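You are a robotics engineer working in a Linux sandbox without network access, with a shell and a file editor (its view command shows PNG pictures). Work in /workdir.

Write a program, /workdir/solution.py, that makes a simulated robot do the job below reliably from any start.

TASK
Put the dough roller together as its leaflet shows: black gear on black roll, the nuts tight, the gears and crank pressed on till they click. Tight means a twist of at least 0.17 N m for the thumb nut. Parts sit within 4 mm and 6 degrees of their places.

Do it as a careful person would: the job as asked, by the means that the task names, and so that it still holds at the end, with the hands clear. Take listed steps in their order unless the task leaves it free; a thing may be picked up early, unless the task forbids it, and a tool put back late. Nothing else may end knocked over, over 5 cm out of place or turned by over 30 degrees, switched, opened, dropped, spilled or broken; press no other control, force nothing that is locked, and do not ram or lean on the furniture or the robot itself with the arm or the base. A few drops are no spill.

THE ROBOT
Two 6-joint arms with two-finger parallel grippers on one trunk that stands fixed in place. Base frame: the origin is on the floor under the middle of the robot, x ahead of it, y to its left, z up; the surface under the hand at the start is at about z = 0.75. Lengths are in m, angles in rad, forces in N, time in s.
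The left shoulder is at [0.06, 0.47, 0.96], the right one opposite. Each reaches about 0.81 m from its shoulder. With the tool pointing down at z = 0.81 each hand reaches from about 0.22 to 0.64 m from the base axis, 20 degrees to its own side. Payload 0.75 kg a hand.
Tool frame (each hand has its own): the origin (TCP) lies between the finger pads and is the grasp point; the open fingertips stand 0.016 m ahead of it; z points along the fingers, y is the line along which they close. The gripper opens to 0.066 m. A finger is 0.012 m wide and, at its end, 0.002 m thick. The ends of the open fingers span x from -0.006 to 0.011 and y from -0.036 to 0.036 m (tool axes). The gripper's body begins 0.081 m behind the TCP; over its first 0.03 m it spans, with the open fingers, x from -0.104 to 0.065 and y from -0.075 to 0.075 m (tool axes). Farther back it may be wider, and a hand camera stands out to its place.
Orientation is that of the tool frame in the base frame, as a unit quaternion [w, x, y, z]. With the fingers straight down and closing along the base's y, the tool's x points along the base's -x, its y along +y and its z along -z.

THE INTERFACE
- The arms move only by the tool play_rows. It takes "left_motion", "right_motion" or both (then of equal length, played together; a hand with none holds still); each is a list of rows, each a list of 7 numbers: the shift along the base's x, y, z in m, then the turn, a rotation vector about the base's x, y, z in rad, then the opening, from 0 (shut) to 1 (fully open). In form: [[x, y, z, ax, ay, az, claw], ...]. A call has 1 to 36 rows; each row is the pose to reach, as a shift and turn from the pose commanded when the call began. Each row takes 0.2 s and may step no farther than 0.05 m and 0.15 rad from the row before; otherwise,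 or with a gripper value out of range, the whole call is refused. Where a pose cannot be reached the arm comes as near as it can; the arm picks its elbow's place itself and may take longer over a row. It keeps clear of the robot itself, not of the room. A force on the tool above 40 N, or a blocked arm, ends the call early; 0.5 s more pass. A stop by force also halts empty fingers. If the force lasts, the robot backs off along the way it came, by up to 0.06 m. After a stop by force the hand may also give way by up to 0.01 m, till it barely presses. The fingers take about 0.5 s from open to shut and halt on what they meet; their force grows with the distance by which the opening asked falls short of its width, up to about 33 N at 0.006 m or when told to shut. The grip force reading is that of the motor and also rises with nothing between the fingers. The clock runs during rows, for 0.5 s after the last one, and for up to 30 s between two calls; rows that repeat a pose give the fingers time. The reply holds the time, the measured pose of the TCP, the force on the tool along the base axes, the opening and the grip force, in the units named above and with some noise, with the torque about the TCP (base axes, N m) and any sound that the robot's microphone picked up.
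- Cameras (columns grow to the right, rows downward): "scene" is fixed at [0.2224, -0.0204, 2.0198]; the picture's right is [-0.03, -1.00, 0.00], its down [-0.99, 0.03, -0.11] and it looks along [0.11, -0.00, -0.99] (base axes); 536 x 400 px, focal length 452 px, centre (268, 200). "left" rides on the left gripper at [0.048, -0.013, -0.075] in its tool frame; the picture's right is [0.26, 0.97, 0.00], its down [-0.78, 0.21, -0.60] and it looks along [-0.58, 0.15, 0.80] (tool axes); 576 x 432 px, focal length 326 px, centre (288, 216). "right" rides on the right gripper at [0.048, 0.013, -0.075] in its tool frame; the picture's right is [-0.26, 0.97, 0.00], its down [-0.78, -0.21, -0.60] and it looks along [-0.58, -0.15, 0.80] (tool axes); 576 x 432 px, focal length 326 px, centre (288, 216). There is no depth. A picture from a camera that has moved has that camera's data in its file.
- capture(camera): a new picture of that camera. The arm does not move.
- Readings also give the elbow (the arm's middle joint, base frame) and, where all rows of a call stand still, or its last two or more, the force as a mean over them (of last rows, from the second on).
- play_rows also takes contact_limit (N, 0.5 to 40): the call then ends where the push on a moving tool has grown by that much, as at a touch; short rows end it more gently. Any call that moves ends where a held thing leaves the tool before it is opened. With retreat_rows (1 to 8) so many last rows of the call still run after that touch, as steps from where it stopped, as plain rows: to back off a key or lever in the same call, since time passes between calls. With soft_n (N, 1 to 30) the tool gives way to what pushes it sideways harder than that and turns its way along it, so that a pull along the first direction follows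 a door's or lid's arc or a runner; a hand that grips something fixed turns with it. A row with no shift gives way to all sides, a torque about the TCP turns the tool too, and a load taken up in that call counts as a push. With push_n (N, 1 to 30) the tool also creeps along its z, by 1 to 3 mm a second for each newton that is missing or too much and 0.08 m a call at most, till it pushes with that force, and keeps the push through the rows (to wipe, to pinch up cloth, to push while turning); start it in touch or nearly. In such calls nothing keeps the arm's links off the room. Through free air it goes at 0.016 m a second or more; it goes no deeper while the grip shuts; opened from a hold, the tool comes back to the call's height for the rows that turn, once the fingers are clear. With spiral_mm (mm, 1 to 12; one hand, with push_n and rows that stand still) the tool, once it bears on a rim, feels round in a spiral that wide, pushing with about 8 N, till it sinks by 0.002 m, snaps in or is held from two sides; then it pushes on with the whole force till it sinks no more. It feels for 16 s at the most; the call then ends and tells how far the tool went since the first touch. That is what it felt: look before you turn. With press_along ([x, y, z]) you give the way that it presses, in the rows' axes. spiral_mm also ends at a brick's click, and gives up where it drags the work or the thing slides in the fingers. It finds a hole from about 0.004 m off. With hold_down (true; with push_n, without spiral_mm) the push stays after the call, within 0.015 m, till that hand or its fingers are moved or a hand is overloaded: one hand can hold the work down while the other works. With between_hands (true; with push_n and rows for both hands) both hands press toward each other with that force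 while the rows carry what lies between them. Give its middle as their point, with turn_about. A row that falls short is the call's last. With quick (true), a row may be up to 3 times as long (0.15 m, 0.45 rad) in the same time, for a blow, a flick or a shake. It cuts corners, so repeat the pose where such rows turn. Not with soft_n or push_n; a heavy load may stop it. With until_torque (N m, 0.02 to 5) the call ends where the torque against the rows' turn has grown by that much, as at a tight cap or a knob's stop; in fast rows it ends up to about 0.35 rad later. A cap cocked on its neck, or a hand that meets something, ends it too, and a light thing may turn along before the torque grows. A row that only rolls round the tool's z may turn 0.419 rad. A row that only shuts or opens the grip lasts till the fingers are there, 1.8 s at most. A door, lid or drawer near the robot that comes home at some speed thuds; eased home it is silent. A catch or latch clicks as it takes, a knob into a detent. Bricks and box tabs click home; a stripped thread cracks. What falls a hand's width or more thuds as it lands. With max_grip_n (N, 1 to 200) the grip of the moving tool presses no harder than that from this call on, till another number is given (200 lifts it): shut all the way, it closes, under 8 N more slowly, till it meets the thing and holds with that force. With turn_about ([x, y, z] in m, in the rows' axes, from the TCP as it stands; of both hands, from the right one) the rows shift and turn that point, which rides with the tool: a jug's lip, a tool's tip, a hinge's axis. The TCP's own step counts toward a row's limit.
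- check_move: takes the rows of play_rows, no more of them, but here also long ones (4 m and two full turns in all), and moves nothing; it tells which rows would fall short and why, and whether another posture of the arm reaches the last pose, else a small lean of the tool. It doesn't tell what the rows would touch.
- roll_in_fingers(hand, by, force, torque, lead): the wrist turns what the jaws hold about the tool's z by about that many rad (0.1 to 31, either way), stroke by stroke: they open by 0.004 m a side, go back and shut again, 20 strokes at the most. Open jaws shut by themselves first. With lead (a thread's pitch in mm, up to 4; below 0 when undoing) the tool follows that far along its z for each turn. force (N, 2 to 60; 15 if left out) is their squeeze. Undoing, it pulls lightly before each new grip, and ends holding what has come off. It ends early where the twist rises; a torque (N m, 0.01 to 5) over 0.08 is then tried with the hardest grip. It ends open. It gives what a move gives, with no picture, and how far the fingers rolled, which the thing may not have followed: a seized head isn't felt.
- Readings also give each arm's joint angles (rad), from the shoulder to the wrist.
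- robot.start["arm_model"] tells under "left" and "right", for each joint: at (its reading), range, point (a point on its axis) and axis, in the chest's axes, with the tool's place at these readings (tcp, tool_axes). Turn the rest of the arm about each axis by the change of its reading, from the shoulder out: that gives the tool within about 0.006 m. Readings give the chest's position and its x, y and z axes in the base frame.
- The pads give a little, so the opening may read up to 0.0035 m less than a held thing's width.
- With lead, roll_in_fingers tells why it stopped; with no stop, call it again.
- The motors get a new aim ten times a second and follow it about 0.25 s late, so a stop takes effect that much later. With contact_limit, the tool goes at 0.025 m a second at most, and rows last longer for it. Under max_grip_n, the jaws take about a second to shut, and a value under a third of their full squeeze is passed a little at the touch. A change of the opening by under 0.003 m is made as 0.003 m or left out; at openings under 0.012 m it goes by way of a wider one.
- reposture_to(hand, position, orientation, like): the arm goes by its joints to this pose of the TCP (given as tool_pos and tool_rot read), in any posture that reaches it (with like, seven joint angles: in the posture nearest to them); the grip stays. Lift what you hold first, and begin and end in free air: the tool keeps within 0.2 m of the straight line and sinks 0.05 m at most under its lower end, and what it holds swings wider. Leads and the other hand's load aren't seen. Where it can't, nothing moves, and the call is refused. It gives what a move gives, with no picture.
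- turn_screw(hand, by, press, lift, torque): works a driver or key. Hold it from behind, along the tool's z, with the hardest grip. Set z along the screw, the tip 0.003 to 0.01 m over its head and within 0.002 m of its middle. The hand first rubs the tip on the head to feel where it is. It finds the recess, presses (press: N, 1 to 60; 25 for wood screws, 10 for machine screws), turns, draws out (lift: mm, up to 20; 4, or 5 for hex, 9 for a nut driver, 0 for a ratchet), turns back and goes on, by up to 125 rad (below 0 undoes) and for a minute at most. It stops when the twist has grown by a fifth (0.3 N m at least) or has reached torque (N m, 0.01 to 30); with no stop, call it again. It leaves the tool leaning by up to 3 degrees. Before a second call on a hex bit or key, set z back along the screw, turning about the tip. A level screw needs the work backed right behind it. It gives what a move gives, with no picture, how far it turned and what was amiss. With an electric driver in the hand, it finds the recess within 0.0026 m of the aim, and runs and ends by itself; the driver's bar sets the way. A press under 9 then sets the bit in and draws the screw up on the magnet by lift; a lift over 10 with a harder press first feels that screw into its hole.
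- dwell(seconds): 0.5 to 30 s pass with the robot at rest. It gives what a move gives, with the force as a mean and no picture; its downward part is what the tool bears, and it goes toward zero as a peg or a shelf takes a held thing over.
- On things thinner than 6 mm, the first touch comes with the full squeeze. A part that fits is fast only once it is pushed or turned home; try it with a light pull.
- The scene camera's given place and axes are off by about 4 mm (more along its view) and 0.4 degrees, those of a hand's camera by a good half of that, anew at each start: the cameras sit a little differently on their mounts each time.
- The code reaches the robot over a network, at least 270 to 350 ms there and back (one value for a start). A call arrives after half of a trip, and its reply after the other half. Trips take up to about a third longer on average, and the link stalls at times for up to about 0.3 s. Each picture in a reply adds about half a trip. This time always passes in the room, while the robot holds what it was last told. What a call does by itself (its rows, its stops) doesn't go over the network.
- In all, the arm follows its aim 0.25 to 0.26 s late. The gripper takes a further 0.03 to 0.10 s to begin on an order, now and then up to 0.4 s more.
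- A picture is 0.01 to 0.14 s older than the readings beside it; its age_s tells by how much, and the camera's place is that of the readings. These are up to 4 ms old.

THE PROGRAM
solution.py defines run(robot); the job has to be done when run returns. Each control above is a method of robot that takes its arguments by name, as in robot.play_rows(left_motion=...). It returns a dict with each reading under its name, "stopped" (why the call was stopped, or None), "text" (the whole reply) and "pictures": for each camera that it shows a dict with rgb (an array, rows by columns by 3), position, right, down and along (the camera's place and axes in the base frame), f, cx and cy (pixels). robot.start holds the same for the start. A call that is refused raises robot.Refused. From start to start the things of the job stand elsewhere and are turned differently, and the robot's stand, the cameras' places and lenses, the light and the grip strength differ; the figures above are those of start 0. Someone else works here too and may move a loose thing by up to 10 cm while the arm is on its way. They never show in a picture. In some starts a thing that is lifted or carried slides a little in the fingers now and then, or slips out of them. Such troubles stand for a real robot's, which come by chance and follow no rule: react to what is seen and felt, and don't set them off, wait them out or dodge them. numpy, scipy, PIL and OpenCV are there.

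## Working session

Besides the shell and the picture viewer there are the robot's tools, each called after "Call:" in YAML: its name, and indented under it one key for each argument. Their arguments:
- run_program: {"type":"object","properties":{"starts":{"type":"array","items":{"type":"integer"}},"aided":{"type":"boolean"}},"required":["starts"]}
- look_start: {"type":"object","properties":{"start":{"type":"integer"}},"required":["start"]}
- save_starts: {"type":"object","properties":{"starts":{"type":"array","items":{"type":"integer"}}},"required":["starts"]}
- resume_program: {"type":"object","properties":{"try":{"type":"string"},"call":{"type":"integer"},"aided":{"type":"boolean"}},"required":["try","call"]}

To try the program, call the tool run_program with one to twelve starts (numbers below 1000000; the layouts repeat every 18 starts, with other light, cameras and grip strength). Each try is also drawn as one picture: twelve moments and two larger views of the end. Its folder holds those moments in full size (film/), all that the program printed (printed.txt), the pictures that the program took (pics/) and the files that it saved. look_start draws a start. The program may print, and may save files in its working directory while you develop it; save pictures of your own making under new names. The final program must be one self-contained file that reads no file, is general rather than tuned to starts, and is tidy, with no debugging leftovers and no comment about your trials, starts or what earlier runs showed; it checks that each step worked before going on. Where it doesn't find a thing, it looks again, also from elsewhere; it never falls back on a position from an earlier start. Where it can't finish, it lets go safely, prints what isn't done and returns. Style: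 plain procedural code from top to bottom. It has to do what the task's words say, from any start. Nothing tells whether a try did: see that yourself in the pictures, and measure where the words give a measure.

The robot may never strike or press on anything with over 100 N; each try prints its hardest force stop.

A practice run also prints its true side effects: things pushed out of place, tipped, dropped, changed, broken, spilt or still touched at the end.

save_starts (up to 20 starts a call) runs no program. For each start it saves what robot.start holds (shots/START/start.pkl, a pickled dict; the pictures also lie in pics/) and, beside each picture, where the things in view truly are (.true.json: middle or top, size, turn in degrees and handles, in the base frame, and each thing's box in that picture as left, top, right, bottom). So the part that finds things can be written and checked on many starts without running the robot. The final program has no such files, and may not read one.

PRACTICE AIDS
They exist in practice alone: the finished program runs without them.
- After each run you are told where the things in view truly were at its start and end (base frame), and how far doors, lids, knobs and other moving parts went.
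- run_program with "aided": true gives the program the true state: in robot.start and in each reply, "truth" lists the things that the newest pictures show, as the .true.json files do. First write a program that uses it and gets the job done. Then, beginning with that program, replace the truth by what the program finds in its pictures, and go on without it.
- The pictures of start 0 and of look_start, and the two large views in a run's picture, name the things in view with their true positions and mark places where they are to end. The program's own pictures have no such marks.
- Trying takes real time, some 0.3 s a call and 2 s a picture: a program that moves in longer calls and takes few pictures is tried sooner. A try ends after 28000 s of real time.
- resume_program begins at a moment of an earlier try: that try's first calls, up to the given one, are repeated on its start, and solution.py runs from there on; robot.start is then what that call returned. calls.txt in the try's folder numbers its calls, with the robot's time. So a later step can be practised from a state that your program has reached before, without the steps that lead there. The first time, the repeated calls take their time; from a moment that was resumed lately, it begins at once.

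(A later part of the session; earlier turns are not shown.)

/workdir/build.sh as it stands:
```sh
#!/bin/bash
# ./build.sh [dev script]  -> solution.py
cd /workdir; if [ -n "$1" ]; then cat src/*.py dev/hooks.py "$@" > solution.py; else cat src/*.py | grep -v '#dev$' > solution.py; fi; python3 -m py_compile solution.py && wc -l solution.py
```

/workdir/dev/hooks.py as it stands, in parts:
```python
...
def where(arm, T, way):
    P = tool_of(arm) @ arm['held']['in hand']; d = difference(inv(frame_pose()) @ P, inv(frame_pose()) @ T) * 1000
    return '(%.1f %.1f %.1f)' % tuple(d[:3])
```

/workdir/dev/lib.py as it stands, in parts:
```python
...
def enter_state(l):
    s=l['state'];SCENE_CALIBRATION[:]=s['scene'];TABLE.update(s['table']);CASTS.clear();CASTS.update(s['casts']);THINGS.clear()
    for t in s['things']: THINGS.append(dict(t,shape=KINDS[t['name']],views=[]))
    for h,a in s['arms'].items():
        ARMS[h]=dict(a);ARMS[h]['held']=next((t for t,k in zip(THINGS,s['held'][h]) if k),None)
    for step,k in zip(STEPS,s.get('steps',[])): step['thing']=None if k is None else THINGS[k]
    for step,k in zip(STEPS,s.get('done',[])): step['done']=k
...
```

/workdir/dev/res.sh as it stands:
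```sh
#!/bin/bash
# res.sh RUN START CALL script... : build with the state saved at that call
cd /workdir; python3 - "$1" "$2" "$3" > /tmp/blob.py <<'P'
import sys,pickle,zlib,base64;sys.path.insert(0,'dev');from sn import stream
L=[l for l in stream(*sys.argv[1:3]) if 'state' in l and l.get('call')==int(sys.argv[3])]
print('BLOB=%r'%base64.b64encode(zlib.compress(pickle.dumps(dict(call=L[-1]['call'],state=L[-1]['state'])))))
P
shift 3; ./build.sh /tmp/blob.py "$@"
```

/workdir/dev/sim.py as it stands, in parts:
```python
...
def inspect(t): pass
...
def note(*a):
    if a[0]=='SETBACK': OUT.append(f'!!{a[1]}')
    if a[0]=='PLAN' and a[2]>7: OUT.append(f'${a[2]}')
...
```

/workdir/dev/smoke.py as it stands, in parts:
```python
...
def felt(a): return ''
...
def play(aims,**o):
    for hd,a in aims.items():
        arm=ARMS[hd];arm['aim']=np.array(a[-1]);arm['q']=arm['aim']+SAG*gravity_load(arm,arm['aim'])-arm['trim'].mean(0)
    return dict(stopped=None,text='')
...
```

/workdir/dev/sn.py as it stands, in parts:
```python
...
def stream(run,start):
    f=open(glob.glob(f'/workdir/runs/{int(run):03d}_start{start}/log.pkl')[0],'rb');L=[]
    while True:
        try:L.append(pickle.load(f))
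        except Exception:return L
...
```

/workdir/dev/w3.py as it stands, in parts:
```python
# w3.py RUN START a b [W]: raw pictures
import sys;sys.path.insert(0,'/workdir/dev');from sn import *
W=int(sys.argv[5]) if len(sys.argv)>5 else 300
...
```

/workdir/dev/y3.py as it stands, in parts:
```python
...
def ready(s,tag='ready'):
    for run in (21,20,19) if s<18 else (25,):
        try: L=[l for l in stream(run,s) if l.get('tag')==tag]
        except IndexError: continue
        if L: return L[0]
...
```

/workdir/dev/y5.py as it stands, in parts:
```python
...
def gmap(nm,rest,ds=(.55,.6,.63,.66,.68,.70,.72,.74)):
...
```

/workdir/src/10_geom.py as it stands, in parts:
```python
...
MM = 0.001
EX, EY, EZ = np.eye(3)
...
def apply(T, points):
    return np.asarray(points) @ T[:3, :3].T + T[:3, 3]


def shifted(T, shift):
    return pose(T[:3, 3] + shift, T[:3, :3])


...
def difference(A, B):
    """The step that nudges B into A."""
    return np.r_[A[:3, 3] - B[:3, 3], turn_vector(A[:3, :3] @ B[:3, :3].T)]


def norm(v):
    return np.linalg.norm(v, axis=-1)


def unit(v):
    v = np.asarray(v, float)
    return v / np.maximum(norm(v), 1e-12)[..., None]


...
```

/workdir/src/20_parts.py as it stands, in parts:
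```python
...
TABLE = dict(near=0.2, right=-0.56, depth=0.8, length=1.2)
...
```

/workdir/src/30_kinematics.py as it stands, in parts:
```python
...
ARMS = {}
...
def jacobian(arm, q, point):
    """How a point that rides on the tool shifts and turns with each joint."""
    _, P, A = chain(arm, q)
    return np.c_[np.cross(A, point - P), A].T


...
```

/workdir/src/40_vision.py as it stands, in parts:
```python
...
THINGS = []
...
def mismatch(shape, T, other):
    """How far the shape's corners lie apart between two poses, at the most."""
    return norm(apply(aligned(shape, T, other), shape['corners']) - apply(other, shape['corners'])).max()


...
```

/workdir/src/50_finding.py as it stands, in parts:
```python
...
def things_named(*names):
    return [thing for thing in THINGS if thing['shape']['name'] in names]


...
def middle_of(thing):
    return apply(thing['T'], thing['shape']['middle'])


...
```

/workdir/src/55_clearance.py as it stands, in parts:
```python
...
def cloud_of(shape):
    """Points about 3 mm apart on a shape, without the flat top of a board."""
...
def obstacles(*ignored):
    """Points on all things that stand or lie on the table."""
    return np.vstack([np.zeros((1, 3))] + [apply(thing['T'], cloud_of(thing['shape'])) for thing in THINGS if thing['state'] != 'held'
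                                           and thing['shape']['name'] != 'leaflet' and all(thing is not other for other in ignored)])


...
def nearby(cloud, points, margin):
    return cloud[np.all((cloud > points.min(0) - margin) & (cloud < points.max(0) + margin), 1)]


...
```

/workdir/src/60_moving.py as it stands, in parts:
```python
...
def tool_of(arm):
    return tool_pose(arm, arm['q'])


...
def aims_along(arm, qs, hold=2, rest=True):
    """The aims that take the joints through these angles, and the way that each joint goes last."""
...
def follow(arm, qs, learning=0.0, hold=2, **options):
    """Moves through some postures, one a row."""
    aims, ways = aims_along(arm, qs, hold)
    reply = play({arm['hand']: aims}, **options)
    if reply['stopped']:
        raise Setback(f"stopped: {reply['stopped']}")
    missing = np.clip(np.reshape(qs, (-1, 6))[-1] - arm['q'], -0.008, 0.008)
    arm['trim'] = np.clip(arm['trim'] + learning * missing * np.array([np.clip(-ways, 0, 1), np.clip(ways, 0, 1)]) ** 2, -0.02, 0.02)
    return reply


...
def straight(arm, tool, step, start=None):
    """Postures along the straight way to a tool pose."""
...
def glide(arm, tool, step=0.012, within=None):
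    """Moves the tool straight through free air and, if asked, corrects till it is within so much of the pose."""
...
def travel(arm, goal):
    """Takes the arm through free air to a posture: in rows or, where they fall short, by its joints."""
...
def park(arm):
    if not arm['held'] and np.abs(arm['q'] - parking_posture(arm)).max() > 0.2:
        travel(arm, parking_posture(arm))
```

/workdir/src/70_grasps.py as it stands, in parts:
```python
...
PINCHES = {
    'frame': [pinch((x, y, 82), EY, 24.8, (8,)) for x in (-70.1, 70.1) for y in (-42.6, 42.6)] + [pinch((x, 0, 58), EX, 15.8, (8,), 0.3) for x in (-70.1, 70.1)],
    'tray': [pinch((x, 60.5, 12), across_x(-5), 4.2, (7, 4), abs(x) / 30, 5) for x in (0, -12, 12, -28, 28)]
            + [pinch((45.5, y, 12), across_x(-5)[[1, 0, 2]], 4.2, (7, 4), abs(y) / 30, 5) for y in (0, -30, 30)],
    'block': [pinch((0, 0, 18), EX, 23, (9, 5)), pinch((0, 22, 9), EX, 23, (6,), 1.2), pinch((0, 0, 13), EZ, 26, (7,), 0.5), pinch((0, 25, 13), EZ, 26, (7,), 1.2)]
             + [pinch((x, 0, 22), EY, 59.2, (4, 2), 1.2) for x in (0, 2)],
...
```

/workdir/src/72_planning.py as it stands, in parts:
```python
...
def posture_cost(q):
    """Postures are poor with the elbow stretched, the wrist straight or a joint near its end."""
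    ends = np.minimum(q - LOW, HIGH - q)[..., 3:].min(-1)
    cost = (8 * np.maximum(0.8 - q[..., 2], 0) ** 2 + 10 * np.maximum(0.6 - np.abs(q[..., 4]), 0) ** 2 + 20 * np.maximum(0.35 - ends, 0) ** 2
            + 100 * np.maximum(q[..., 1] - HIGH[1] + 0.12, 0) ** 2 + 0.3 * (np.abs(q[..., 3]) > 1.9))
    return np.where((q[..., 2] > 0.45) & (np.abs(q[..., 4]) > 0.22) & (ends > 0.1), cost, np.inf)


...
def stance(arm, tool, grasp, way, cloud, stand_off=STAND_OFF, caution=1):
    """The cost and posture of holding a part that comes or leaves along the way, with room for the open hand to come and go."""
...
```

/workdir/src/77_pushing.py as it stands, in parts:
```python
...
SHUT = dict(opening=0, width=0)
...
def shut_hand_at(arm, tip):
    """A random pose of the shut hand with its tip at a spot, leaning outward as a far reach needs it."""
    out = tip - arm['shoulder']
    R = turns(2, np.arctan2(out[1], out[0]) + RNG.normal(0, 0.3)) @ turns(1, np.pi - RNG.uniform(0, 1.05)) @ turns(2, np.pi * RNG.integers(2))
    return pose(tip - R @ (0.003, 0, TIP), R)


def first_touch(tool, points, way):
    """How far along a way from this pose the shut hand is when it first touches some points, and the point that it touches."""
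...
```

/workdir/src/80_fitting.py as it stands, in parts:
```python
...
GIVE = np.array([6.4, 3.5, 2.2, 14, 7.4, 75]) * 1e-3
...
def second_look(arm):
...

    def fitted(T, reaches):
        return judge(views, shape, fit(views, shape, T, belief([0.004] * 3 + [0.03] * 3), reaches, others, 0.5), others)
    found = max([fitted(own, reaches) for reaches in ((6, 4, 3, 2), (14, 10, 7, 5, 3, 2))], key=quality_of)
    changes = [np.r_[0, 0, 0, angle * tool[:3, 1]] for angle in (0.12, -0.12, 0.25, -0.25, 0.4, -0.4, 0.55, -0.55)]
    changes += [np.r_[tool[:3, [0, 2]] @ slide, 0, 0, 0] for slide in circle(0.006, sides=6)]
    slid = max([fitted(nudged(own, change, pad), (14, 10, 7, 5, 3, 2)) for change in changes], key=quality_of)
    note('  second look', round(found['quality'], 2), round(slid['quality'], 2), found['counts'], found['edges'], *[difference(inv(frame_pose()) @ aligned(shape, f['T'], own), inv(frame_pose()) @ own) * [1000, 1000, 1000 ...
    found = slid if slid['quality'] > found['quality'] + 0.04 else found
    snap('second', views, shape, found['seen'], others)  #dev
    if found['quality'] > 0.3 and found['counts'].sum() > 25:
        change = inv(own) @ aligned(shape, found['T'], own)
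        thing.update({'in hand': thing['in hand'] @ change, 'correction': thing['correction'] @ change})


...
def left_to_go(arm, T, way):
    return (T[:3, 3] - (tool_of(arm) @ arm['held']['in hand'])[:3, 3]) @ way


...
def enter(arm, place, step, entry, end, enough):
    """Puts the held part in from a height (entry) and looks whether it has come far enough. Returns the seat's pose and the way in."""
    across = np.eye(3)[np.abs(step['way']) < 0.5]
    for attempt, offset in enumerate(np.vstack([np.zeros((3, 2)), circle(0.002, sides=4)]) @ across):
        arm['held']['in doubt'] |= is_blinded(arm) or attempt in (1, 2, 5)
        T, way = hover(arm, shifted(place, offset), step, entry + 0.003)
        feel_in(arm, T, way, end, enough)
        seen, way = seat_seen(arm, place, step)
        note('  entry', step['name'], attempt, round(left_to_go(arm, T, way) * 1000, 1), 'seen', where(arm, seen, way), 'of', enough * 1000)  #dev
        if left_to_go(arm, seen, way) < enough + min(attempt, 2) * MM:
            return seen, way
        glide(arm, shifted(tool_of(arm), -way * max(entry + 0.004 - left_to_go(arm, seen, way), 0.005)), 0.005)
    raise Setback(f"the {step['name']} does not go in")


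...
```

```bash
cd /workdir && python3 - <<'E'
import sys;sys.path.insert(0,'/workdir/dev');from ed import *
sub('72',"cost = (8 * np.maximum(0.8 - q[..., 2], 0) ** 2","cost = (12 * np.maximum(0.9 - q[..., 2], 0) ** 2")
sub('60',"""    missing = np.clip(np.reshape(qs, (-1, 6))[-1] - arm['q'], -0.008, 0.008)
""","""    missing = np.clip(np.reshape(qs, (-1, 6))[-1] - arm['q'], -0.008, 0.008) * np.interp(arm['q'][2], (0.55, 0.8), (0.1, 1))
""")
sub('60','''"""Moves through some postures, one a row."""''','''"""Moves through some postures, one a row. A stretched arm lands by chance, so little is learnt from it."""''')
sub('80',"""    found = slid if slid['quality'] > found['quality'] + 0.04 else found
""","""    found = slid if slid['quality'] > found['quality'] + 0.04 + min(12 * mismatch(shape, slid['T'], found['T']), 0.1) else found
""")
sub('80',"""    if found['quality'] > 0.3 and found['counts'].sum() > 25:
""","""    if found['quality'] > 0.3 and found['counts'].sum() > max(25, 20 * (mismatch(shape, found['T'], own) / MM - 2)):
""")
sub('80',"""        note('  entry', step['name'], attempt, round(left_to_go(arm, T, way) * 1000, 1), 'seen', where(arm, seen, way), 'of', enough * 1000)  #dev
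        if left_to_go(arm, seen, way) < enough + min(attempt, 2) * MM:
""","""        note('  entry', step['name'], attempt, round(left_to_go(arm, T, way) * 1000, 1), 'seen', where(arm, seen, way), 'of', enough * 1000)  #dev
        seen = shifted(seen, way * ((T - seen)[:3, 3] @ way) / 2)
        if left_to_go(arm, seen, way) < enough + min(attempt + 1, 3) * 0.5 * MM:
""")
E
cat dev/y5.py dev/y3.py dev/sim.py; grep -n "'guard'" -A6 src/20_parts.py | head -30
```

```text
exec(open('dev/y3.py').read().split("if __name__")[0])
def gmap(nm,rest,ds=(.55,.6,.63,.66,.68,.70,.72,.74)):
    sh=KINDS[nm];grasps=grasps_of(sh);arm=ARMS['left'];cloud=np.zeros((1,3));print(nm,rest,len(grasps))
    for d in ds:
        out=f'{d:.2f} '
        for yaw in range(0,360,15):
            R=turns(2,np.radians(yaw))@upright_turn(sh['rests'][rest]);c=(sh['corners']-sh['middle'])@R.T
            T=pose(arm['shoulder']*(1,1,0)+(d,0,TABLE_Z-c[:,2].min())-R@sh['middle'],R)
            w=site(T,-0.045*EZ,grasps);own=np.array([g['cost'] for g in grasps]);h=None
            while not h and (w['least'][0,0]+own).min()<np.inf:
                g=(w['least'][0,0]+own).argmin();h=settle(w,0,0,g,grasps,cloud)
            out+=(f"{[p['point'] is h['grasp']['point'] for p in PINCHES[nm]].index(True):2d}:{min(9,(w['least'][0,0]+own).min()):.0f} " if h else '  .  ')
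        print(out,flush=True)
if __name__=='__main__':
    enter_state(ready(0,'surveyed'));THINGS.clear();TABLE['right']=-0.3
    print('     '+''.join(f'{y:4d} ' for y in range(0,360,15)))
    gmap('guard',0);gmap('chute',0);gmap('chute',1);gmap('block',0,(.66,.68,.70,.72,.74))
exec(open('dev/lib.py').read());LOUD[0]=0
def ready(s,tag='ready'):
    for run in (21,20,19) if s<18 else (25,):
        try: L=[l for l in stream(run,s) if l.get('tag')==tag]
        except IndexError: continue
        if L: return L[0]
if __name__=='__main__':
  ims=[]
  for s in range(18):
    l=ready(s,'surveyed');enter_state(l);out=f'{s:2d}'
    for nm in ('guard','chute'):
        for t in things_named(nm):
            c=middle_of(t);r=c-ARMS['left']['shoulder'];x=t['T'][:3,0]
            out+=f" | {nm} {(c*1000).round()} d {norm(r[:2]):.2f} up {t['T'][2,:3].round(1)} x-to-radial {np.degrees(np.arccos(abs(unit(r[:2])@unit(x[:2])))):.0f}"
    print(out)
    im=np.full((300,420,3),255,np.uint8);f=lambda p:np.c_[(0.72-p[:,1])*300,(1.02-p[:,0])*330].astype(int)
    for t in THINGS:
        col={'guard':(0,160,255),'chute':(255,0,0),'frame':(120,120,0),'nut':(0,0,0),'block':(0,200,200),'cover':(0,0,255)}.get(t['shape']['name'],(150,150,150))
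        P=f(apply(t['T'],t['shape']['corners']));cv2.polylines(im,[cv2.convexHull(P)],True,col,1)
        if 'board' in t['shape']['name']:
            for so in t['shape']['solids'][1:]: cv2.polylines(im,[cv2.convexHull(f(apply(t['T'],so.reshape(-1,3))))],True,col,1)
    for a in ARMS.values():
        for r in (0.555,0.7): cv2.polylines(im,[f(a['shoulder'][:2]+circle(r,sides=90))],True,(200,230,200),1)
    cv2.line(im,*[tuple(int(v) for v in p) for p in f(np.array([[TABLE['near'],TABLE['right']],[TABLE['near'],TABLE['right']+1.2]]))],(0,0,0))
    cv2.putText(im,str(s),(5,20),0,0.6,(0,0,0),2);ims.append(im[20:290])
  cv2.imwrite('pics/m.png',np.vstack([np.hstack((ims+[ims[0]*0]*2)[k:k+4]) for k in range(0,20,4)]))
# offline dry run of the top level with mocked motion: sim.py starts...
exec(open('dev/y3.py').read().split("if __name__")[0])
NOW=dict(calls=0);OUT=[]
def keep(**k): pass
def state(): return None
def inspect(t): pass
def pin(h): return [p['point'] is h['grasp']['point'] for p in PINCHES[h['nm']]].index(True)
def lean(h): return f"{np.degrees(np.arccos(min(1,-h['tool'][2,2]))):.0f}"
def pick(t,h):
    h['nm']=t['shape']['name'];OUT.append(f"{h['nm'][:5]}.{h['arm']['hand'][0]}{pin(h)}:{lean(h)}");h['arm']['held']=t;t['grasp']=h['grasp'];t.pop('way',None)
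def set_down(arm,h):
    t=arm['held'];arm['held']=None;t['T']=h['T'];OUT[-1]+=f">{lean(h)}v"
def mount(arm,h,step):
    t=arm['held'];arm['held']=None;t['T']=h['T'];OUT[-1]+=f">{lean(h)}";step['thing']=t
    if step['name']=='nut' and not is_along_stud(h['grasp']): t['started']=True;t['T']=shifted(t['T'],0.0057*EZ);t['way']=-0.029*EZ;OUT[-1]+='s'
    else: step['done']=True;t['state']='fixed';t['started']=False
def push_free(t):
    t0=time.time();b=best_stroke(t);d=difference(b['track'][-1],t['T'])
    OUT.append(f"PUSH({t['shape']['name']} {(d[:2]*1000).round()} {d[5]*57:.0f}deg dbt{b['doubt']:.1f} {time.time()-t0:.0f}s)");t['T']=flatten(t['shape'],b['track'][-1])
def flatten(sh,T):
    c=apply(T,sh['corners'])
    if np.ptp(floor_under(c))==0:
        r=sh['rests'][np.argmax(sh['rests']@T[2,:3])];T=nudged(T,np.r_[0,0,0,np.cross(T[:3,:3]@r,EZ)],apply(T,sh['middle']));c=apply(T,sh['corners']);T=shifted(T,-EZ*(c[:,2]-floor_under(c)).min())
    return settled(sh,T)
def drag(holds,place): move_frame(place);OUT.append('FRAME')
def refit_frame(): pass
def recover(): pass
def note(*a):
    if a[0]=='SETBACK': OUT.append(f'!!{a[1]}')
    if a[0]=='PLAN' and a[2]>7: OUT.append(f'${a[2]}')
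def take_stock(*a): pass
def look_round(*a): return []
def dry(s,names=None):
    enter_state(ready(s,'surveyed'));OUT.clear();t0=time.time()
    for st in STEPS: st['thing']=None;st['done']=False
    for a in ARMS.values(): a['held']=None
    for t in THINGS: t.pop('setbacks',None)
    keep_trying(bring_frame_near, lambda: norm(working_place()[:3, 3] - frame_pose()[:3, 3]) < 0.009, 12)
    for name in dict.fromkeys(step['name'] for step in STEPS):
        steps=[st for st in STEPS if st['name']==name]
        if names is None or name in names:
            if not keep_trying(lambda: work_on([st for st in steps if not st['done']]), lambda: all(st['done'] for st in steps), 7+3*len(steps)): OUT.append('GIVEN UP')
        for st in steps:
            for t in [t for t in things_named(name) if t['state']=='loose'][:int(not st['done'])]: t['T']=frame_pose()@st['T'];t['state']='fixed';st['thing']=t;st['done']=True
    print(s,f'({time.time()-t0:.0f}s)',' '.join(OUT),flush=True)
if __name__=='__main__':
    names=[a for a in sys.argv[1:] if not a.isdigit()] or None
    for s in [int(a) for a in sys.argv[1:] if a.isdigit()]: dry(s,names)
67:    define('guard', plate + [box(-50, 50, -1.9, 1.9, 28.6, 52), box(-50, 50, -1.9, 26, 52, 56)], 'yellow', 2.5,
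68-           rests=((0, -52, 24), EY, -EZ, EZ), tilts=(12, 24))
69-
70-    slope = [(-25.2, 42.7), (31.3, 72.2)]
71-    rails = mirrored([prism(0, slope + [(31.3, 86.4), (-25.2, 56.9)], 50.2, 52.7)], 0)
72-    define('chute', plate + [box(-50, 50, -1.8, 1.8, 28.6, 56.5), prism(0, slope + [(31.3, 75.2), (-25.2, 45.7)], -50.2, 50.2)] + rails,
73-           'steel', 2.5, rests=((0, -72.2, 29.5), (0, 42.7, 23.4), (0, 29.5, -56.5), EZ), tilts=(12, 24))
```

```bash
cd /workdir && sed -n 60,68p src/20_parts.py; cat > dev/y6.py <<'E'
exec(open('dev/y5.py').read().split("if __name__")[0])
enter_state(ready(0,'surveyed'));THINGS.clear();TABLE['right']=-0.3
print(ARMS['left']['shoulder'],TABLE)
print('     '+''.join(f'{y:4d} ' for y in range(0,360,15)))
gmap('guard',0,(.45,.5,.55,.58,.6,.63,.66,.68,.70,.72,.74))
for k,p in enumerate(PINCHES['guard']): print(k,p['point']*1000,p['axis'].round(2),p['cost'],end=' | ')
E
python3 dev/y6.py; python3 dev/y3.py | cut -c1-100
```

```text
             box(13.2, 15.7, -8.2, 36.5, 0, 94), box(13.2, 15.7, -23.3, -8.2, 79.5, 94)]
    define('cover', cover + mirrored([box(-15.7, 15.7, 36.5, 39, 0, 94)], 1), 'red', 2.5, rests=(EZ, EX, -EX, EY, -EY), tilts=(12,))

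    define('crank', [rod(0, 9.6, 10.5, 54, (0, -52)), rod(0, 9.9, 0, 20.5), box(5, 9.5, -7, 7, -58, 0)], ['black', 'steel', 'steel'], 1.5,
           holes=[(0, 5.2, 20.5, (0, 0), 1), (0, 5.2, 0, (0, 0), -1)], rests=(EY, -EY), tilts=(12, 24))

    plate = [box(-55, 55, -1.9, 1.9, 0, 28.6)]
    define('guard', plate + [box(-50, 50, -1.9, 1.9, 28.6, 52), box(-50, 50, -1.9, 26, 52, 56)], 'yellow', 2.5,
           rests=((0, -52, 24), EY, -EZ, EZ), tilts=(12, 24))
 0 | guard [629.  28. 753.] d 0.72 up [-0.  -0.9  0.4] x-to-radial 4 | chute [589. 240. 778.] d 0.58
 1 | guard [570. 440. 757.] d 0.51 up [-0.  -1.   0.3] x-to-radial 18 | chute [661. 422. 785.] d 0.6
 2 | guard [675. 250. 753.] d 0.65 up [ 0.  -0.9  0.4] x-to-radial 80 | chute [567. 329. 801.] d 0.5
 3 | guard [529. 197. 763.] d 0.54 up [-0.  -0.9  0.5] x-to-radial 42 | chute [389. 168. 781.] d 0.4
 4 | guard [314. -59. 753.] d 0.59 up [-0.  -0.9  0.4] x-to-radial 2 | chute [610. 285. 773.] d 0.58
 5 | guard [592. 381. 757.] d 0.54 up [ 0.  -1.   0.3] x-to-radial 7 | chute [661. 277. 769.] d 0.63
 6 | guard [504. 415. 774.] d 0.45 up [ 0.  -0.6  0.8] x-to-radial 18 | chute [721. 276. 765.] d 0.6
 7 | guard [702. 333. 753.] d 0.66 up [-0.  -0.9  0.4] x-to-radial 88 | chute [630. 168. 765.] d 0.6
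 8 | guard [502. 324. 786.] d 0.47 up [ 0. -0.  1.] x-to-radial 68 | chute [586. 162. 770.] d 0.61 u
 9 | guard [673.  72. 753.] d 0.73 up [ 0.  -0.9  0.4] x-to-radial 69 | chute [694. 276. 769.] d 0.6
10 | guard [518. 397. 757.] d 0.46 up [-0.  -1.   0.3] x-to-radial 39 | chute [665. 243. 782.] d 0.6
11 | guard [654.  70. 753.] d 0.72 up [ 0.  -0.9  0.4] x-to-radial 28 | chute [616. 384. 775.] d 0.5
12 | guard [730. 305. 753.] d 0.69 up [-0.  -0.9  0.4] x-to-radial 78 | chute [704. 172. 770.] d 0.7
13 | guard [510. 409. 773.] d 0.45 up [-0.  -0.6  0.8] x-to-radial 85 | chute [745. 423. 769.] d 0.6
14 | guard [566. 335. 757.] d 0.52 up [ 0.  -1.   0.3] x-to-radial 18 | chute [654. 290. 775.] d 0.6
15 | guard [509. 228. 786.] d 0.51 up [ 0. -0.  1.] x-to-radial 60 | chute [671. 227. 770.] d 0.66 u
16 | guard [325. 103. 753.] d 0.45 up [-0.  -0.9  0.4] x-to-radial 30 | chute [592. 402. 776.] d 0.5
17 | guard [354. -10. 753.] d 0.56 up [-0.  -0.9  0.4] x-to-radial 22 | chute [616. -81. 772.] d 0.7Traceback (most recent call last):
  File "/workdir/dev/y6.py", line 1, in <module>
    exec(open('dev/y5.py').read().split("if __name__")[0])
    ~~~~^^^^^^^^^^^^^^^^^^^^^^^^^^^^^^^^^^^^^^^^^^^^^^^^^^
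  File "<string>", line 1
    exec(open('dev/y3.py').read().split("
                                        ^
SyntaxError: unterminated string literal (detected at line 1)
```

View /workdir/pics/m.png

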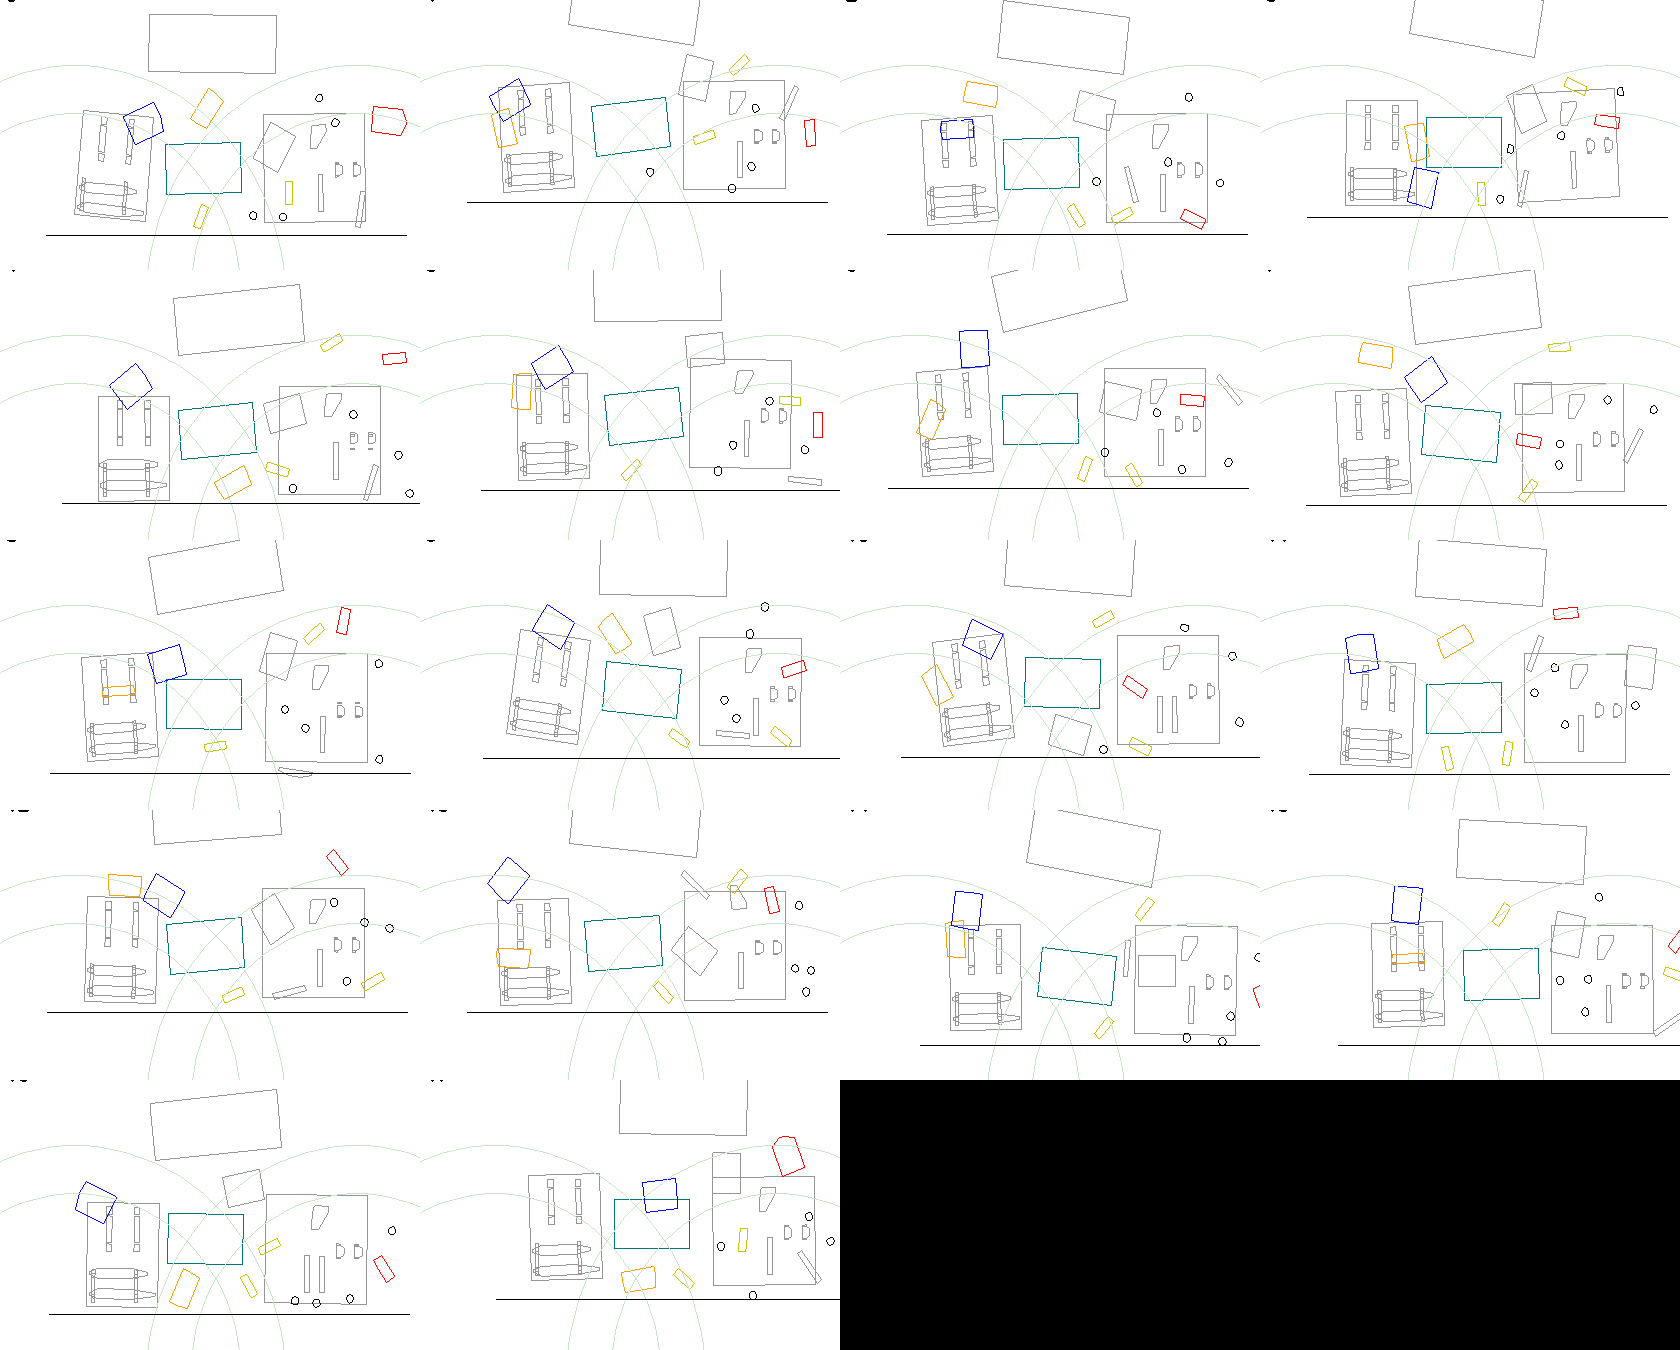

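```bash
cd /workdir && sed -i "s/split(\"if __name__\")\[0\])/split('\\\\nif __name__')[0])/" dev/y5.py dev/y6.py dev/sim.py && head -1 dev/y6.py && python3 dev/y6.py; for s in 27 30; do grep -E "PLAN guard|PUSH guard|inspect guard|SETBACK|strokes" runs/026_start$s/trace.txt | sed -n '/inspect guard/,$p' | sed 's/ cpu[0-9]* p[0-9]*//' | cut -c1-170; done
```

```text
exec(open('dev/y5.py').read().split('\nif __name__')[0])
[0.06 0.47 0.96] {'near': np.float64(0.24600000000000005), 'right': -0.3, 'depth': 0.8, 'length': 1.2}
        0   15   30   45   60   75   90  105  120  135  150  165  180  195  210  225  240  255  270  285  300  315  330  345 
guard 0 362
0.45 11:1 11:1 11:1 11:1 11:1 11:1 11:1 11:1 11:1 11:1 11:1 11:1 11:1 11:1 11:1 11:1 11:1 11:1 11:1 11:1 11:1 11:1 11:1 11:1 
0.50 11:1 11:1 11:1 11:1 11:1 11:1 11:1 11:1 11:1 11:1 11:1 11:1 11:1 11:1 11:1 11:1 11:1 11:1 11:1 11:1 11:1 11:1 11:1 11:1 
0.55 11:1 11:1 11:1 11:1 11:1 11:1 11:1 11:1 11:1 11:1 11:1 11:1 11:1 11:1 11:1 11:1 11:1 11:1 11:1 11:1 11:1 11:1 11:1 11:1 
0.58 11:2 11:2 17:2 17:2 17:2 17:3   .  23:3 23:2 23:2 11:2 11:2 11:2 11:1 11:1 11:1 11:1 11:1 11:1 11:1 11:1 11:1 11:1 11:1 
0.60 17:2 17:2 17:3 27:3 27:4   .    .    .  26:4 26:3 23:3 23:3 23:2 23:2 23:2 11:2 11:2 11:2 11:1 11:2 11:2 11:2 17:2 17:2 
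0.63 27:3 27:3 27:3 27:3   .    .    .    .    .  26:3 26:3 26:3 26:4 13:4 22:3 22:3 10:3 10:2 10:2 10:2 10:2 16:3 16:3  9:4 
0.66 27:3 27:3 27:3   .    .    .    .    .    .  26:5 26:3 26:3 26:3 25:5 25:5 26:4 26:3 24:8   .  14:8 27:3 27:4 15:5 15:5 
0.68 27:4 27:3 27:3   .    .    .    .    .    .    .  26:3 26:3 26:4 24:8 24:7 26:4 26:3   .    .    .  27:3 27:4 14:6 14:8 
0.70 27:4 27:3 27:4   .    .    .    .    .    .    .  26:4 26:3 26:4 26:5 26:5 26:4   .    .    .    .    .  27:4 27:5 27:5 
0.72 27:3 27:3   .    .    .    .    .    .    .    .    .  26:3 26:3 26:4 26:5 26:3   .    .    .    .    .  27:3 27:5 27:4 
0.74 27:3 27:4   .    .    .    .    .    .    .    .    .  26:4 26:3 26:4 26:4   .    .    .    .    .    .    .  27:4 27:4 
0 [ 0. 12. 54.] [0. 1. 0.] 0.0 | 1 [-30.  12.  54.] [0. 1. 0.] 0.75 | 2 [30. 12. 54.] [0. 1. 0.] 0.75 | 3 [-42.   0.  36.] [0. 1. 0.] 1 | 4 [42.  0. 36.] [0. 1. 0.] 1 | 5 [ 0. 15. 54.] [0. 0. 1.] 0.5 | 6 [-44.  15.  54.] [0. 0. 1.] 1.2333333333333334 | 7 [44. 15. 54.] [0. 0. 1.] 1.2333333333333334 | 8 [ 0.    7.35 27.65] [0.   0.21 0.98] 4.0 | 9 [ 0.  11.5 27.4] [0.   0.34 0.94] 3.5 | 10 [ 0.    7.35 27.65] [0.   0.21 0.98] 1.5 | 11 [ 0.  11.5 27.4] [0.   0.34 0.94] 1.0 | 12 [ 0.    7.35 27.65] [0.   0.21 0.98] 4.0 | 13 [ 0.  11.5 27.4] [0.   0.34 0.94] 3.5 | 14 [-20.     7.35  27.65] [0.   0.21 0.98] 4.666666666666666 | 15 [-20.   11.5  27.4] [0.   0.34 0.94] 4.166666666666666 | 16 [-20.     7.35  27.65] [0.   0.21 0.98] 2.1666666666666665 | 17 [-20.   11.5  27.4] [0.   0.34 0.94] 1.6666666666666665 | 18 [-20.     7.35  27.65] [0.   0.21 0.98] 4.666666666666666 | 19 [-20.   11.5  27.4] [0.   0.34 0.94] 4.166666666666666 | 20 [20.    7.35 27.65] [0.   0.21 0.98] 4.666666666666666 | 21 [20.  11.5 27.4] [0.   0.34 0.94] 4.166666666666666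 | 22 [20.    7.35 27.65] [0.   0.21 0.98] 2.1666666666666665 | 23 [20.  11.5 27.4] [0.   0.34 0.94] 1.6666666666666665 | 24 [20.    7.35 27.65] [0.   0.21 0.98] 4.666666666666666 | 25 [20.  11.5 27.4] [0.   0.34 0.94] 4.166666666666666 | 26 [49.3 18.3 54. ] [0. 0. 1.] 3 | 27 [-49.3  18.3  54. ] [0. 0. 1.] 3 | [1210 2547s] inspect guard 0.78 at [673.  71. 751.] up [ 0.   -0.9   0.43] err [ 2. -2. -1.] tilt 64
[1210 2547s] PLAN guard inf
[1210 2547s] PUSH guard left [-43.93  20.35   0.    -0.    -0.   -36.97] [ 0.4  -0.66 -0.64] [-48.2  -10.18  31.75]
[1221 2589s] inspect guard 0.8 at [654. 105. 751.] up [ 0.01 -0.9   0.43] err [ 3. -2. -1.] tilt 64
[1221 2589s] PLAN guard inf
[1221 2589s]   strokes 184 [-49.3  18.3  54. ]
[1221 2589s] PUSH guard left [  8.8    3.95   0.    -0.     0.   -13.14] [ 0.43 -0.26 -0.87] [-62.15  10.22  39.59]
[1232 2625s] inspect guard 0.78 at [671. 105. 751.] up [ 0.01 -0.9   0.43] err [ 2. -3. -1.] tilt 64
[1232 2625s] PLAN guard inf
[1232 2625s] PUSH guard left [-13.47 -21.5    0.     0.    -0.    -0.66] [ 0.43 -0.38 -0.82] [13.55  4.45 64.92]
[1243 2659s] inspect guard 0.79 at [665.  86. 751.] up [ 0.01 -0.9   0.43] err [ 3. -3. -1.] tilt 64
[1243 2659s] PLAN guard inf
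[1243 2659s] PUSH guard left [-10.24  12.46   0.     0.     0.   -12.72] [ 0.62 -0.29 -0.73] [-38.26  -8.87  17.89]
[1253 2696s] inspect guard 0.8 at [666. 101. 752.] up [-0.   -0.9   0.44] err [ 2. -2. -0.] tilt 64
[1253 2696s] PLAN guard inf
[1253 2696s] PUSH guard left [ -6.9  -17.96   0.    -0.    -0.     6.67] [ 0.35 -0.49 -0.8 ] [-5.35 13.59 64.84]
[1266 2738s] inspect guard 0.83 at [659.  82. 751.] up [ 0.01 -0.9   0.43] err [ 1. -3. -1.] tilt 64
[1266 2738s] PLAN guard inf
[1266 2738s] PUSH guard left [-14.11  12.85   0.     0.    -0.   -13.98] [ 0.61 -0.32 -0.72] [-33.76  -7.77  -2.92]
[1280 2782s] inspect guard 0.82 at [660.  94. 751.] up [ 0.01 -0.9   0.43] err [ 1. -3. -1.] tilt 64
[1280 2782s] PLAN guard inf
[1280 2782s] PUSH guard left [-38.47 -38.81   0.    -0.    -0.    -5.03] [ 0.43 -0.46 -0.78] [17.67 12.04 64.32]
[1292 2823s] inspect guard 0.84 at [635.  50. 751.] up [ 0.   -0.9   0.43] err [ 1. -2. -1.] tilt 64
[1292 2823s] PLAN guard inf
[1292 2823s]   strokes 180 [-49.3  18.3  54. ]
[1292 2823s] PUSH guard left [ -1.42  26.99   0.     0.    -0.   -16.7 ] [ 0.5  -0.63 -0.59] [-24.96 -10.24  25.7 ]
[1303 2863s] inspect guard 0.8 at [647.  73. 751.] up [ 0.   -0.9   0.43] err [ 2. -3. -1.] tilt 64
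[1303 2863s] PLAN guard inf
[1303 2863s] PUSH guard left [ -4.91 -10.99   0.    -0.    -0.    12.  ] [ 0.45 -0.21 -0.87] [-20.81  21.58  71.61]
[1313 2900s] inspect guard 0.82 at [639.  64. 751.] up [ 0.01 -0.9   0.43] err [ 3. -3. -1.] tilt 64
[1313 2900s] PLAN guard inf
[1313 2900s]   strokes 179 [-49.3  18.3  54. ]
[1313 2900s] PUSH guard left [10.68 29.09  0.   -0.   -0.    4.4 ] [ 0.68 -0.31 -0.66] [ 6.45 -7.8  43.22]
[1246 2701s] inspect guard 0.76 at [729. 306. 752.] up [ 0.   -0.91  0.42] err [-1. -0.  0.] tilt 64
[1246 2701s] PLAN guard inf
[1246 2701s] PUSH guard left [ 21.89  59.18   0.    -0.     0.   -19.27] [ 0.63 -0.18 -0.76] [-66.25  -1.01  46.84]
[1256 2738s] inspect guard 0.79 at [753. 362. 752.] up [-0.   -0.9   0.43] err [-1. -0. -0.] tilt 64
[1256 2738s] PLAN guard inf
[1256 2738s] PUSH guard left [  2.14  24.43   0.     0.    -0.   -21.13] [ 0.55 -0.12 -0.82] [-60.64  -0.54  51.76]
[1267 2778s] inspect guard 0.79 at [758. 375. 751.] up [-0.   -0.91  0.42] err [ 1. -1. -1.] tilt 64
[1267 2778s] PLAN guard inf
[1267 2778s] PUSH guard left [ 13.16  46.4    0.     0.     0.   -26.03] [ 0.64 -0.2  -0.74] [-60.57  -3.62  52.28]
[1278 2813s] inspect guard 0.79 at [767. 405. 751.] up [ 0.   -0.91  0.42] err [ 0. -0. -1.] tilt 64
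[1278 2813s] PLAN guard inf
[1278 2813s] PUSH guard left [-18.54   6.67   0.     0.     0.   -26.53] [ 0.62  0.01 -0.78] [-55.43  -9.33  22.52]
[1290 2854s] inspect guard 0.64 at [745. 411. 751.] up [-0.   -0.91  0.42] err [ 0. -0. -1.] tilt 64
[1290 2854s] PLAN guard inf
[1290 2854s] PUSH guard left [  0.32  31.36   0.    -0.     0.   -33.85] [ 0.36 -0.21 -0.91] [-63.5   -4.32  35.85]
[1303 2898s] inspect guard 0.82 at [748. 471. 753.] up [ 0.   -0.9   0.43] err [-1. -1.  1.] tilt 64
[1303 2898s] PLAN guard inf
[1303 2898s]   strokes 242 [-49.3  18.3  54. ]
[1303 2898s] PUSH guard left [-15.27  25.44   0.     0.     0.   -46.28] [ 0.35 -0.14 -0.93] [-64.21   3.19  34.11]
[1315 2939s] inspect guard 0.79 at [765. 499. 753.] up [ 0.02 -0.9   0.43] err [ 0. -0.  1.] tilt 64
[1315 2939s] PLAN guard inf
[1315 2939s] PUSH guard left [  1.24 -33.98   0.    -0.     0.   -13.07] [ 0.73 -0.12 -0.68] [36.1   6.1  64.15]
[1327 2973s] inspect guard 0.76 at [777. 474. 752.] up [ 0.02 -0.9   0.43] err [-0. -1.  0.] tilt 64
[1327 2973s] PLAN guard inf
[1327 2973s]   strokes 126 [-49.3  18.3  54. ]
[1327 2973s] PUSH guard left [-58.38  14.5    0.     0.    -0.   -24.9 ] [ 0.51  0.06 -0.86] [-23.7   -8.94  29.07]
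[1338 3010s] inspect guard 0.77 at [737. 503. 753.] up [ 0.   -0.91  0.42] err [-1. -0.  1.] tilt 64
[1338 3010s] PLAN guard 15.0 left [-49.3  18.3  54. ] [ 0.54  0.44 -0.72] [ 0.33 -0.62 -0.72] None
[1362 3073s] inspect guard 0.81 at [560.  99. 752.] up [ 0.01 -0.9   0.44] err [-2. -1. -0.] tilt 64
[1362 3073s] PLAN guard 3.5 left [-20.   11.5  27.4] [ 0.08 -0.   -1.  ] [ 0.94  0.02 -0.34] [  0.  -46.1]
[1376 3102s] SETBACK the fingers missed the guard
```

```bash
cd /workdir && grep -n "BOARD_Z\b" src/*.py | head -3; sed -n '/^def hand_gap/,/^def hand_room/p' src/55_clearance.py; sed -n '/^def inspect/,$p' src/65_survey.py | head -50; python3 - <<'E'
import sys;sys.path.insert(0,'/workdir/dev');from sn import stream
print([l['call'] for l in stream('26','27') if 'state' in l and 1195<l.get('call',0)<1215])
E
```

```text
src/20_parts.py:7:BOARD_Z = 0.758
src/50_finding.py:185:    lifts = [0] + [0.055] * int(floor > BOARD_Z + 0.001)
src/72_planning.py:71:    good = (np.ptp(floors, axis=1) == 0) & (cells[:, 2] < BOARD_Z + 0.001) & on_table(cells, radius + 0.012) & (freedom > 0.006)
def hand_gap(points, width):
    """About how far each point (tool axes) lies from the gripper. The body counts as a little bigger than it is."""
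    x, y, z = points[..., 0], np.abs(points[..., 1]) - width / 2, points[..., 2]
    x0, x1, y0, y1 = (np.interp(z, FINGER[:, 0], FINGER[:, k]) for k in range(1, 5))
    gap = np.maximum.reduce([0.93 * (x0 - x), 0.97 * (x - x1), y0 - y, 0.9 * (y - y1), z - TIP, FINGER[0, 0] - z])
    for low, high in BODY:
        gap = np.minimum(gap, np.maximum(low - points, points - high).max(-1) - 0.003)
    return gap


def room_gap(points):
    """How far points lie from the table, the boards, the wall, the leaflet and the robot's own platform."""
    gap = np.minimum.reduce([points[..., 2] - floor_under(points), points[..., 1] - TABLE['right'] - 0.002,
                             np.maximum(points[..., 0] - 0.182, points[..., 2] - 0.845)])
    for thing in things_named('leaflet'):
        gap = np.minimum(gap, depth_outside(thing['shape'], apply(inv(thing['T']), points).reshape(-1, 3)).reshape(gap.shape) - 0.012)
    return gap


def cloud_of(shape):
    """Points about 3 mm apart on a shape, without the flat top of a board."""
    if 'cloud' not in shape:
        points = np.vstack([shape['edge'], shape['skin']])
        points = points[points[:, 2] > {'rack board': 8.1 * MM, 'gear board': 8.1 * MM, 'frame': 11.6 * MM}.get(shape['name'], -1)]
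        shape['cloud'] = points[np.unique(np.floor(points / 0.003), axis=0, return_index=True)[1]]
    return shape['cloud']


def obstacles(*ignored):
    """Points on all things that stand or lie on the table."""
    return np.vstack([np.zeros((1, 3))] + [apply(thing['T'], cloud_of(thing['shape'])) for thing in THINGS if thing['state'] != 'held'
                                           and thing['shape']['name'] != 'leaflet' and all(thing is not other for other in ignored)])


def other_arm(arm):
    return ARMS['left' if arm['hand'] == 'right' else 'right']


def nearby(cloud, points, margin):
    return cloud[np.all((cloud > points.min(0) - margin) & (cloud < points.max(0) + margin), 1)]


def hand_room(tools, width, cloud, enough=0.03):
def inspect(thing):
    """Looks closely at a loose part to learn how it lies. If it is no longer there, it is searched for."""
    shape, others = thing['shape'], all_but(thing)
    for attempt in range(4):
        arm, views = nearer_arm(middle_of(thing)), []
        for count in (2, 1):
            views += close_views(arm, marks_of(thing), count, others, views)
            found = examine(views, shape, middle_of(thing), 0.008 + 0.3 * shape['radius'], others, [thing['T']])
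            note('inspect', shape['name'], round(found['quality'], 2), found['quality'] and truth_error(shape, found['T']))  #dev
            found['quality'] and snap('inspect', found['views'], shape, found['seen'])  #dev
            if not 0.25 < found['quality'] < 0.6:
                break
        if found['quality'] > 0.45 - 0.03 * attempt:
            thing.update(T=settled(shape, found['T']), views=found['views'])
            return
        search(thing, look_round(middle_of(thing), 0.14) if attempt == 0 else look_round())
    raise Setback(f"the {shape['name']} is not to be found")


def search(thing, views):
    """Looks for a part that is no longer where it was."""
    for found in find(views, thing['shape']['name'], 1, all_but(thing)):
        note('search', thing['shape']['name'], round(found['quality'], 2), truth_error(thing['shape'], found['T']))  #dev
        if found['quality'] > 0.3:
            thing['T'] = settled(thing['shape'], found['T'])
            thing.pop('way', None)
[1205, 1208, 1210]
```

```bash
cd /workdir && cat > dev/dr1.py <<'E'
def bear(arm,tool,force,step=0.004):
    qs=straight(arm,tool,step);aims=aims_along(arm,qs)[0]
    play({arm['hand']:aims+GIVE*(force@jacobian(arm,qs[len(qs)//2],tool[:3,3])[:3])})
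    note('   bear',difference(tool_of(arm),tool)[:3]*1000,felt(arm))
def dragit(thing,local,way,F):
    arm=ARMS['left'];points=apply(thing['T'],cloud_of(thing['shape']));tip=apply(thing['T'],np.array(local)*MM);cloud=obstacles(thing);best=None
    for k in range(300):
        tool=shut_hand_at(arm,tip)
        d,touch=first_touch(tool,nearby(points,tip[None],0.04),-EZ)
        if touch is None or norm(touch-tip)>0.006: continue
        tool=shifted(tool,-EZ*d)
        (c0,q0),(c1,q1)=(stance(arm,t,SHUT,-0.035*EZ,cloud,0.003) for t in (tool,shifted(tool,way)))
        if q0 is not None and q1 is not None and np.abs(q0-q1).max()<1.2 and (not best or c0+c1<best[0]): best=(c0+c1,tool,q0)
    if not best: return note('none')
    _,tool,q=best;note('DRAG',local,way*1000,F,tool[:3,2],q)
    arm['claw']=0.0
    travel(arm,straight(arm,shifted(tool,0.035*EZ),0.02,q)[-1])
    glide(arm,shifted(tool,0.008*EZ),0.008,0.002)
    bear(arm,tool,-F*EZ,0.003)
    bear(arm,shifted(tool,way),-F*EZ+0.5*F*unit(way))
    follow(arm,straight(arm,shifted(tool_of(arm),0.03*EZ),0.008))
    T0=thing['T'];thing.update(T=shifted(T0,way),views=[]);inspect(thing)
    note('RESULT',difference(thing['T'],T0)*[1000,1000,1000,57,57,57],'of',way*1000)
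def experiment(robot):
    g=things_named('guard')[0];park(ARMS['right'])
    u=lambda:unit((ARMS['left']['shoulder']-middle_of(g))*(1,1,0))
    dragit(g,(0,-1.9,40),0.05*u(),6)
    dragit(g,(0,-1.9,40),0.05*np.cross(u(),EZ),4)
    dragit(g,(25,-1.9,30),0.06*u(),3)
    dragit(g,(-25,-1.9,45),-0.04*np.cross(u(),EZ),6)
    dragit(g,(0,-1.9,40),-0.04*u(),5)
E
dev/res.sh 26 27 1210 dev/dr1.py && echo ok
```

```text
2969 solution.py
ok
```

Call:
resume_program:
  try: "026_start27"
  call: 1210
  aided: true

```text
start 27: the program ran to its end; ended at 2635 s after 32 calls; force stops 0; side effects: none; picture: runs/030_start27/film.png
truly, at the start (base frame, m): roller frame middle [0.504, -0.018, 0.807], turned -95.0 degrees; flour catcher middle [0.681, -0.084, 0.759], turned 106.0 degrees; finger guard middle [0.671, 0.073, 0.752], turned 37.0 degrees; feed chute middle [0.691, 0.279, 0.769], turned -121.0 degrees; bearing block middle [0.366, -0.484, 0.771], turned -37.0 degrees; clamp bar middle [0.371, -0.324, 0.768], turned -4.0 degrees; bearing block middle [0.36, -0.144, 0.763], turned 147.0 degrees; clamp bar middle [0.425, -0.4, 0.768], turned -90.0 degrees; drive roll middle [0.387, 0.31, 0.779], turned 172.0 degrees; idler roll middle [0.45, 0.316, 0.779], turned 172.0 degrees; gear cover middle [0.571, -0.525, 0.814], turned -163.0 degrees; thumb nut middle [0.475, -0.294, 0.766], turned -80.0 degrees; thumb nut middle [0.757, -0.427, 0.758], turned 11.0 degrees; thumb nut middle [0.419, -0.334, 0.766], turned 20.0 degrees; thumb nut middle [0.674, -0.378, 0.761], turned -29.0 degrees; white roll gear middle [0.495, -0.46, 0.775], turned 180.0 degrees
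truly, at the end (base frame, m): roller frame middle [0.402, 0.0, 0.807], turned -89.0 degrees; flour catcher middle [0.404, -0.002, 0.771], turned 91.0 degrees; finger guard middle [0.656, 0.091, 0.752], turned 21.0 degrees; feed chute middle [0.69, 0.279, 0.769], turned -121.0 degrees; bearing block middle [0.401, 0.07, 0.829], turned 91.0 degrees; clamp bar middle [0.401, 0.069, 0.852], turned -89.0 degrees; bearing block middle [0.403, -0.07, 0.829], turned -89.0 degrees; clamp bar middle [0.403, -0.07, 0.852], turned 91.0 degrees; drive roll middle [0.386, -0.024, 0.834], turned 1.0 degrees; idler roll middle [0.418, -0.01, 0.834], turned 1.0 degrees; gear cover middle [0.404, -0.098, 0.818], turned -89.0 degrees; thumb nut middle [0.359, -0.071, 0.858], turned -54.0 degrees; thumb nut middle [0.357, 0.069, 0.858], turned -77.0 degrees; thumb nut middle [0.447, -0.069, 0.858], turned 95.0 degrees; thumb nut middle [0.445, 0.07, 0.858], turned -66.0 degrees; hand crank middle [0.389, -0.142, 0.808], turned 2.0 degrees
```

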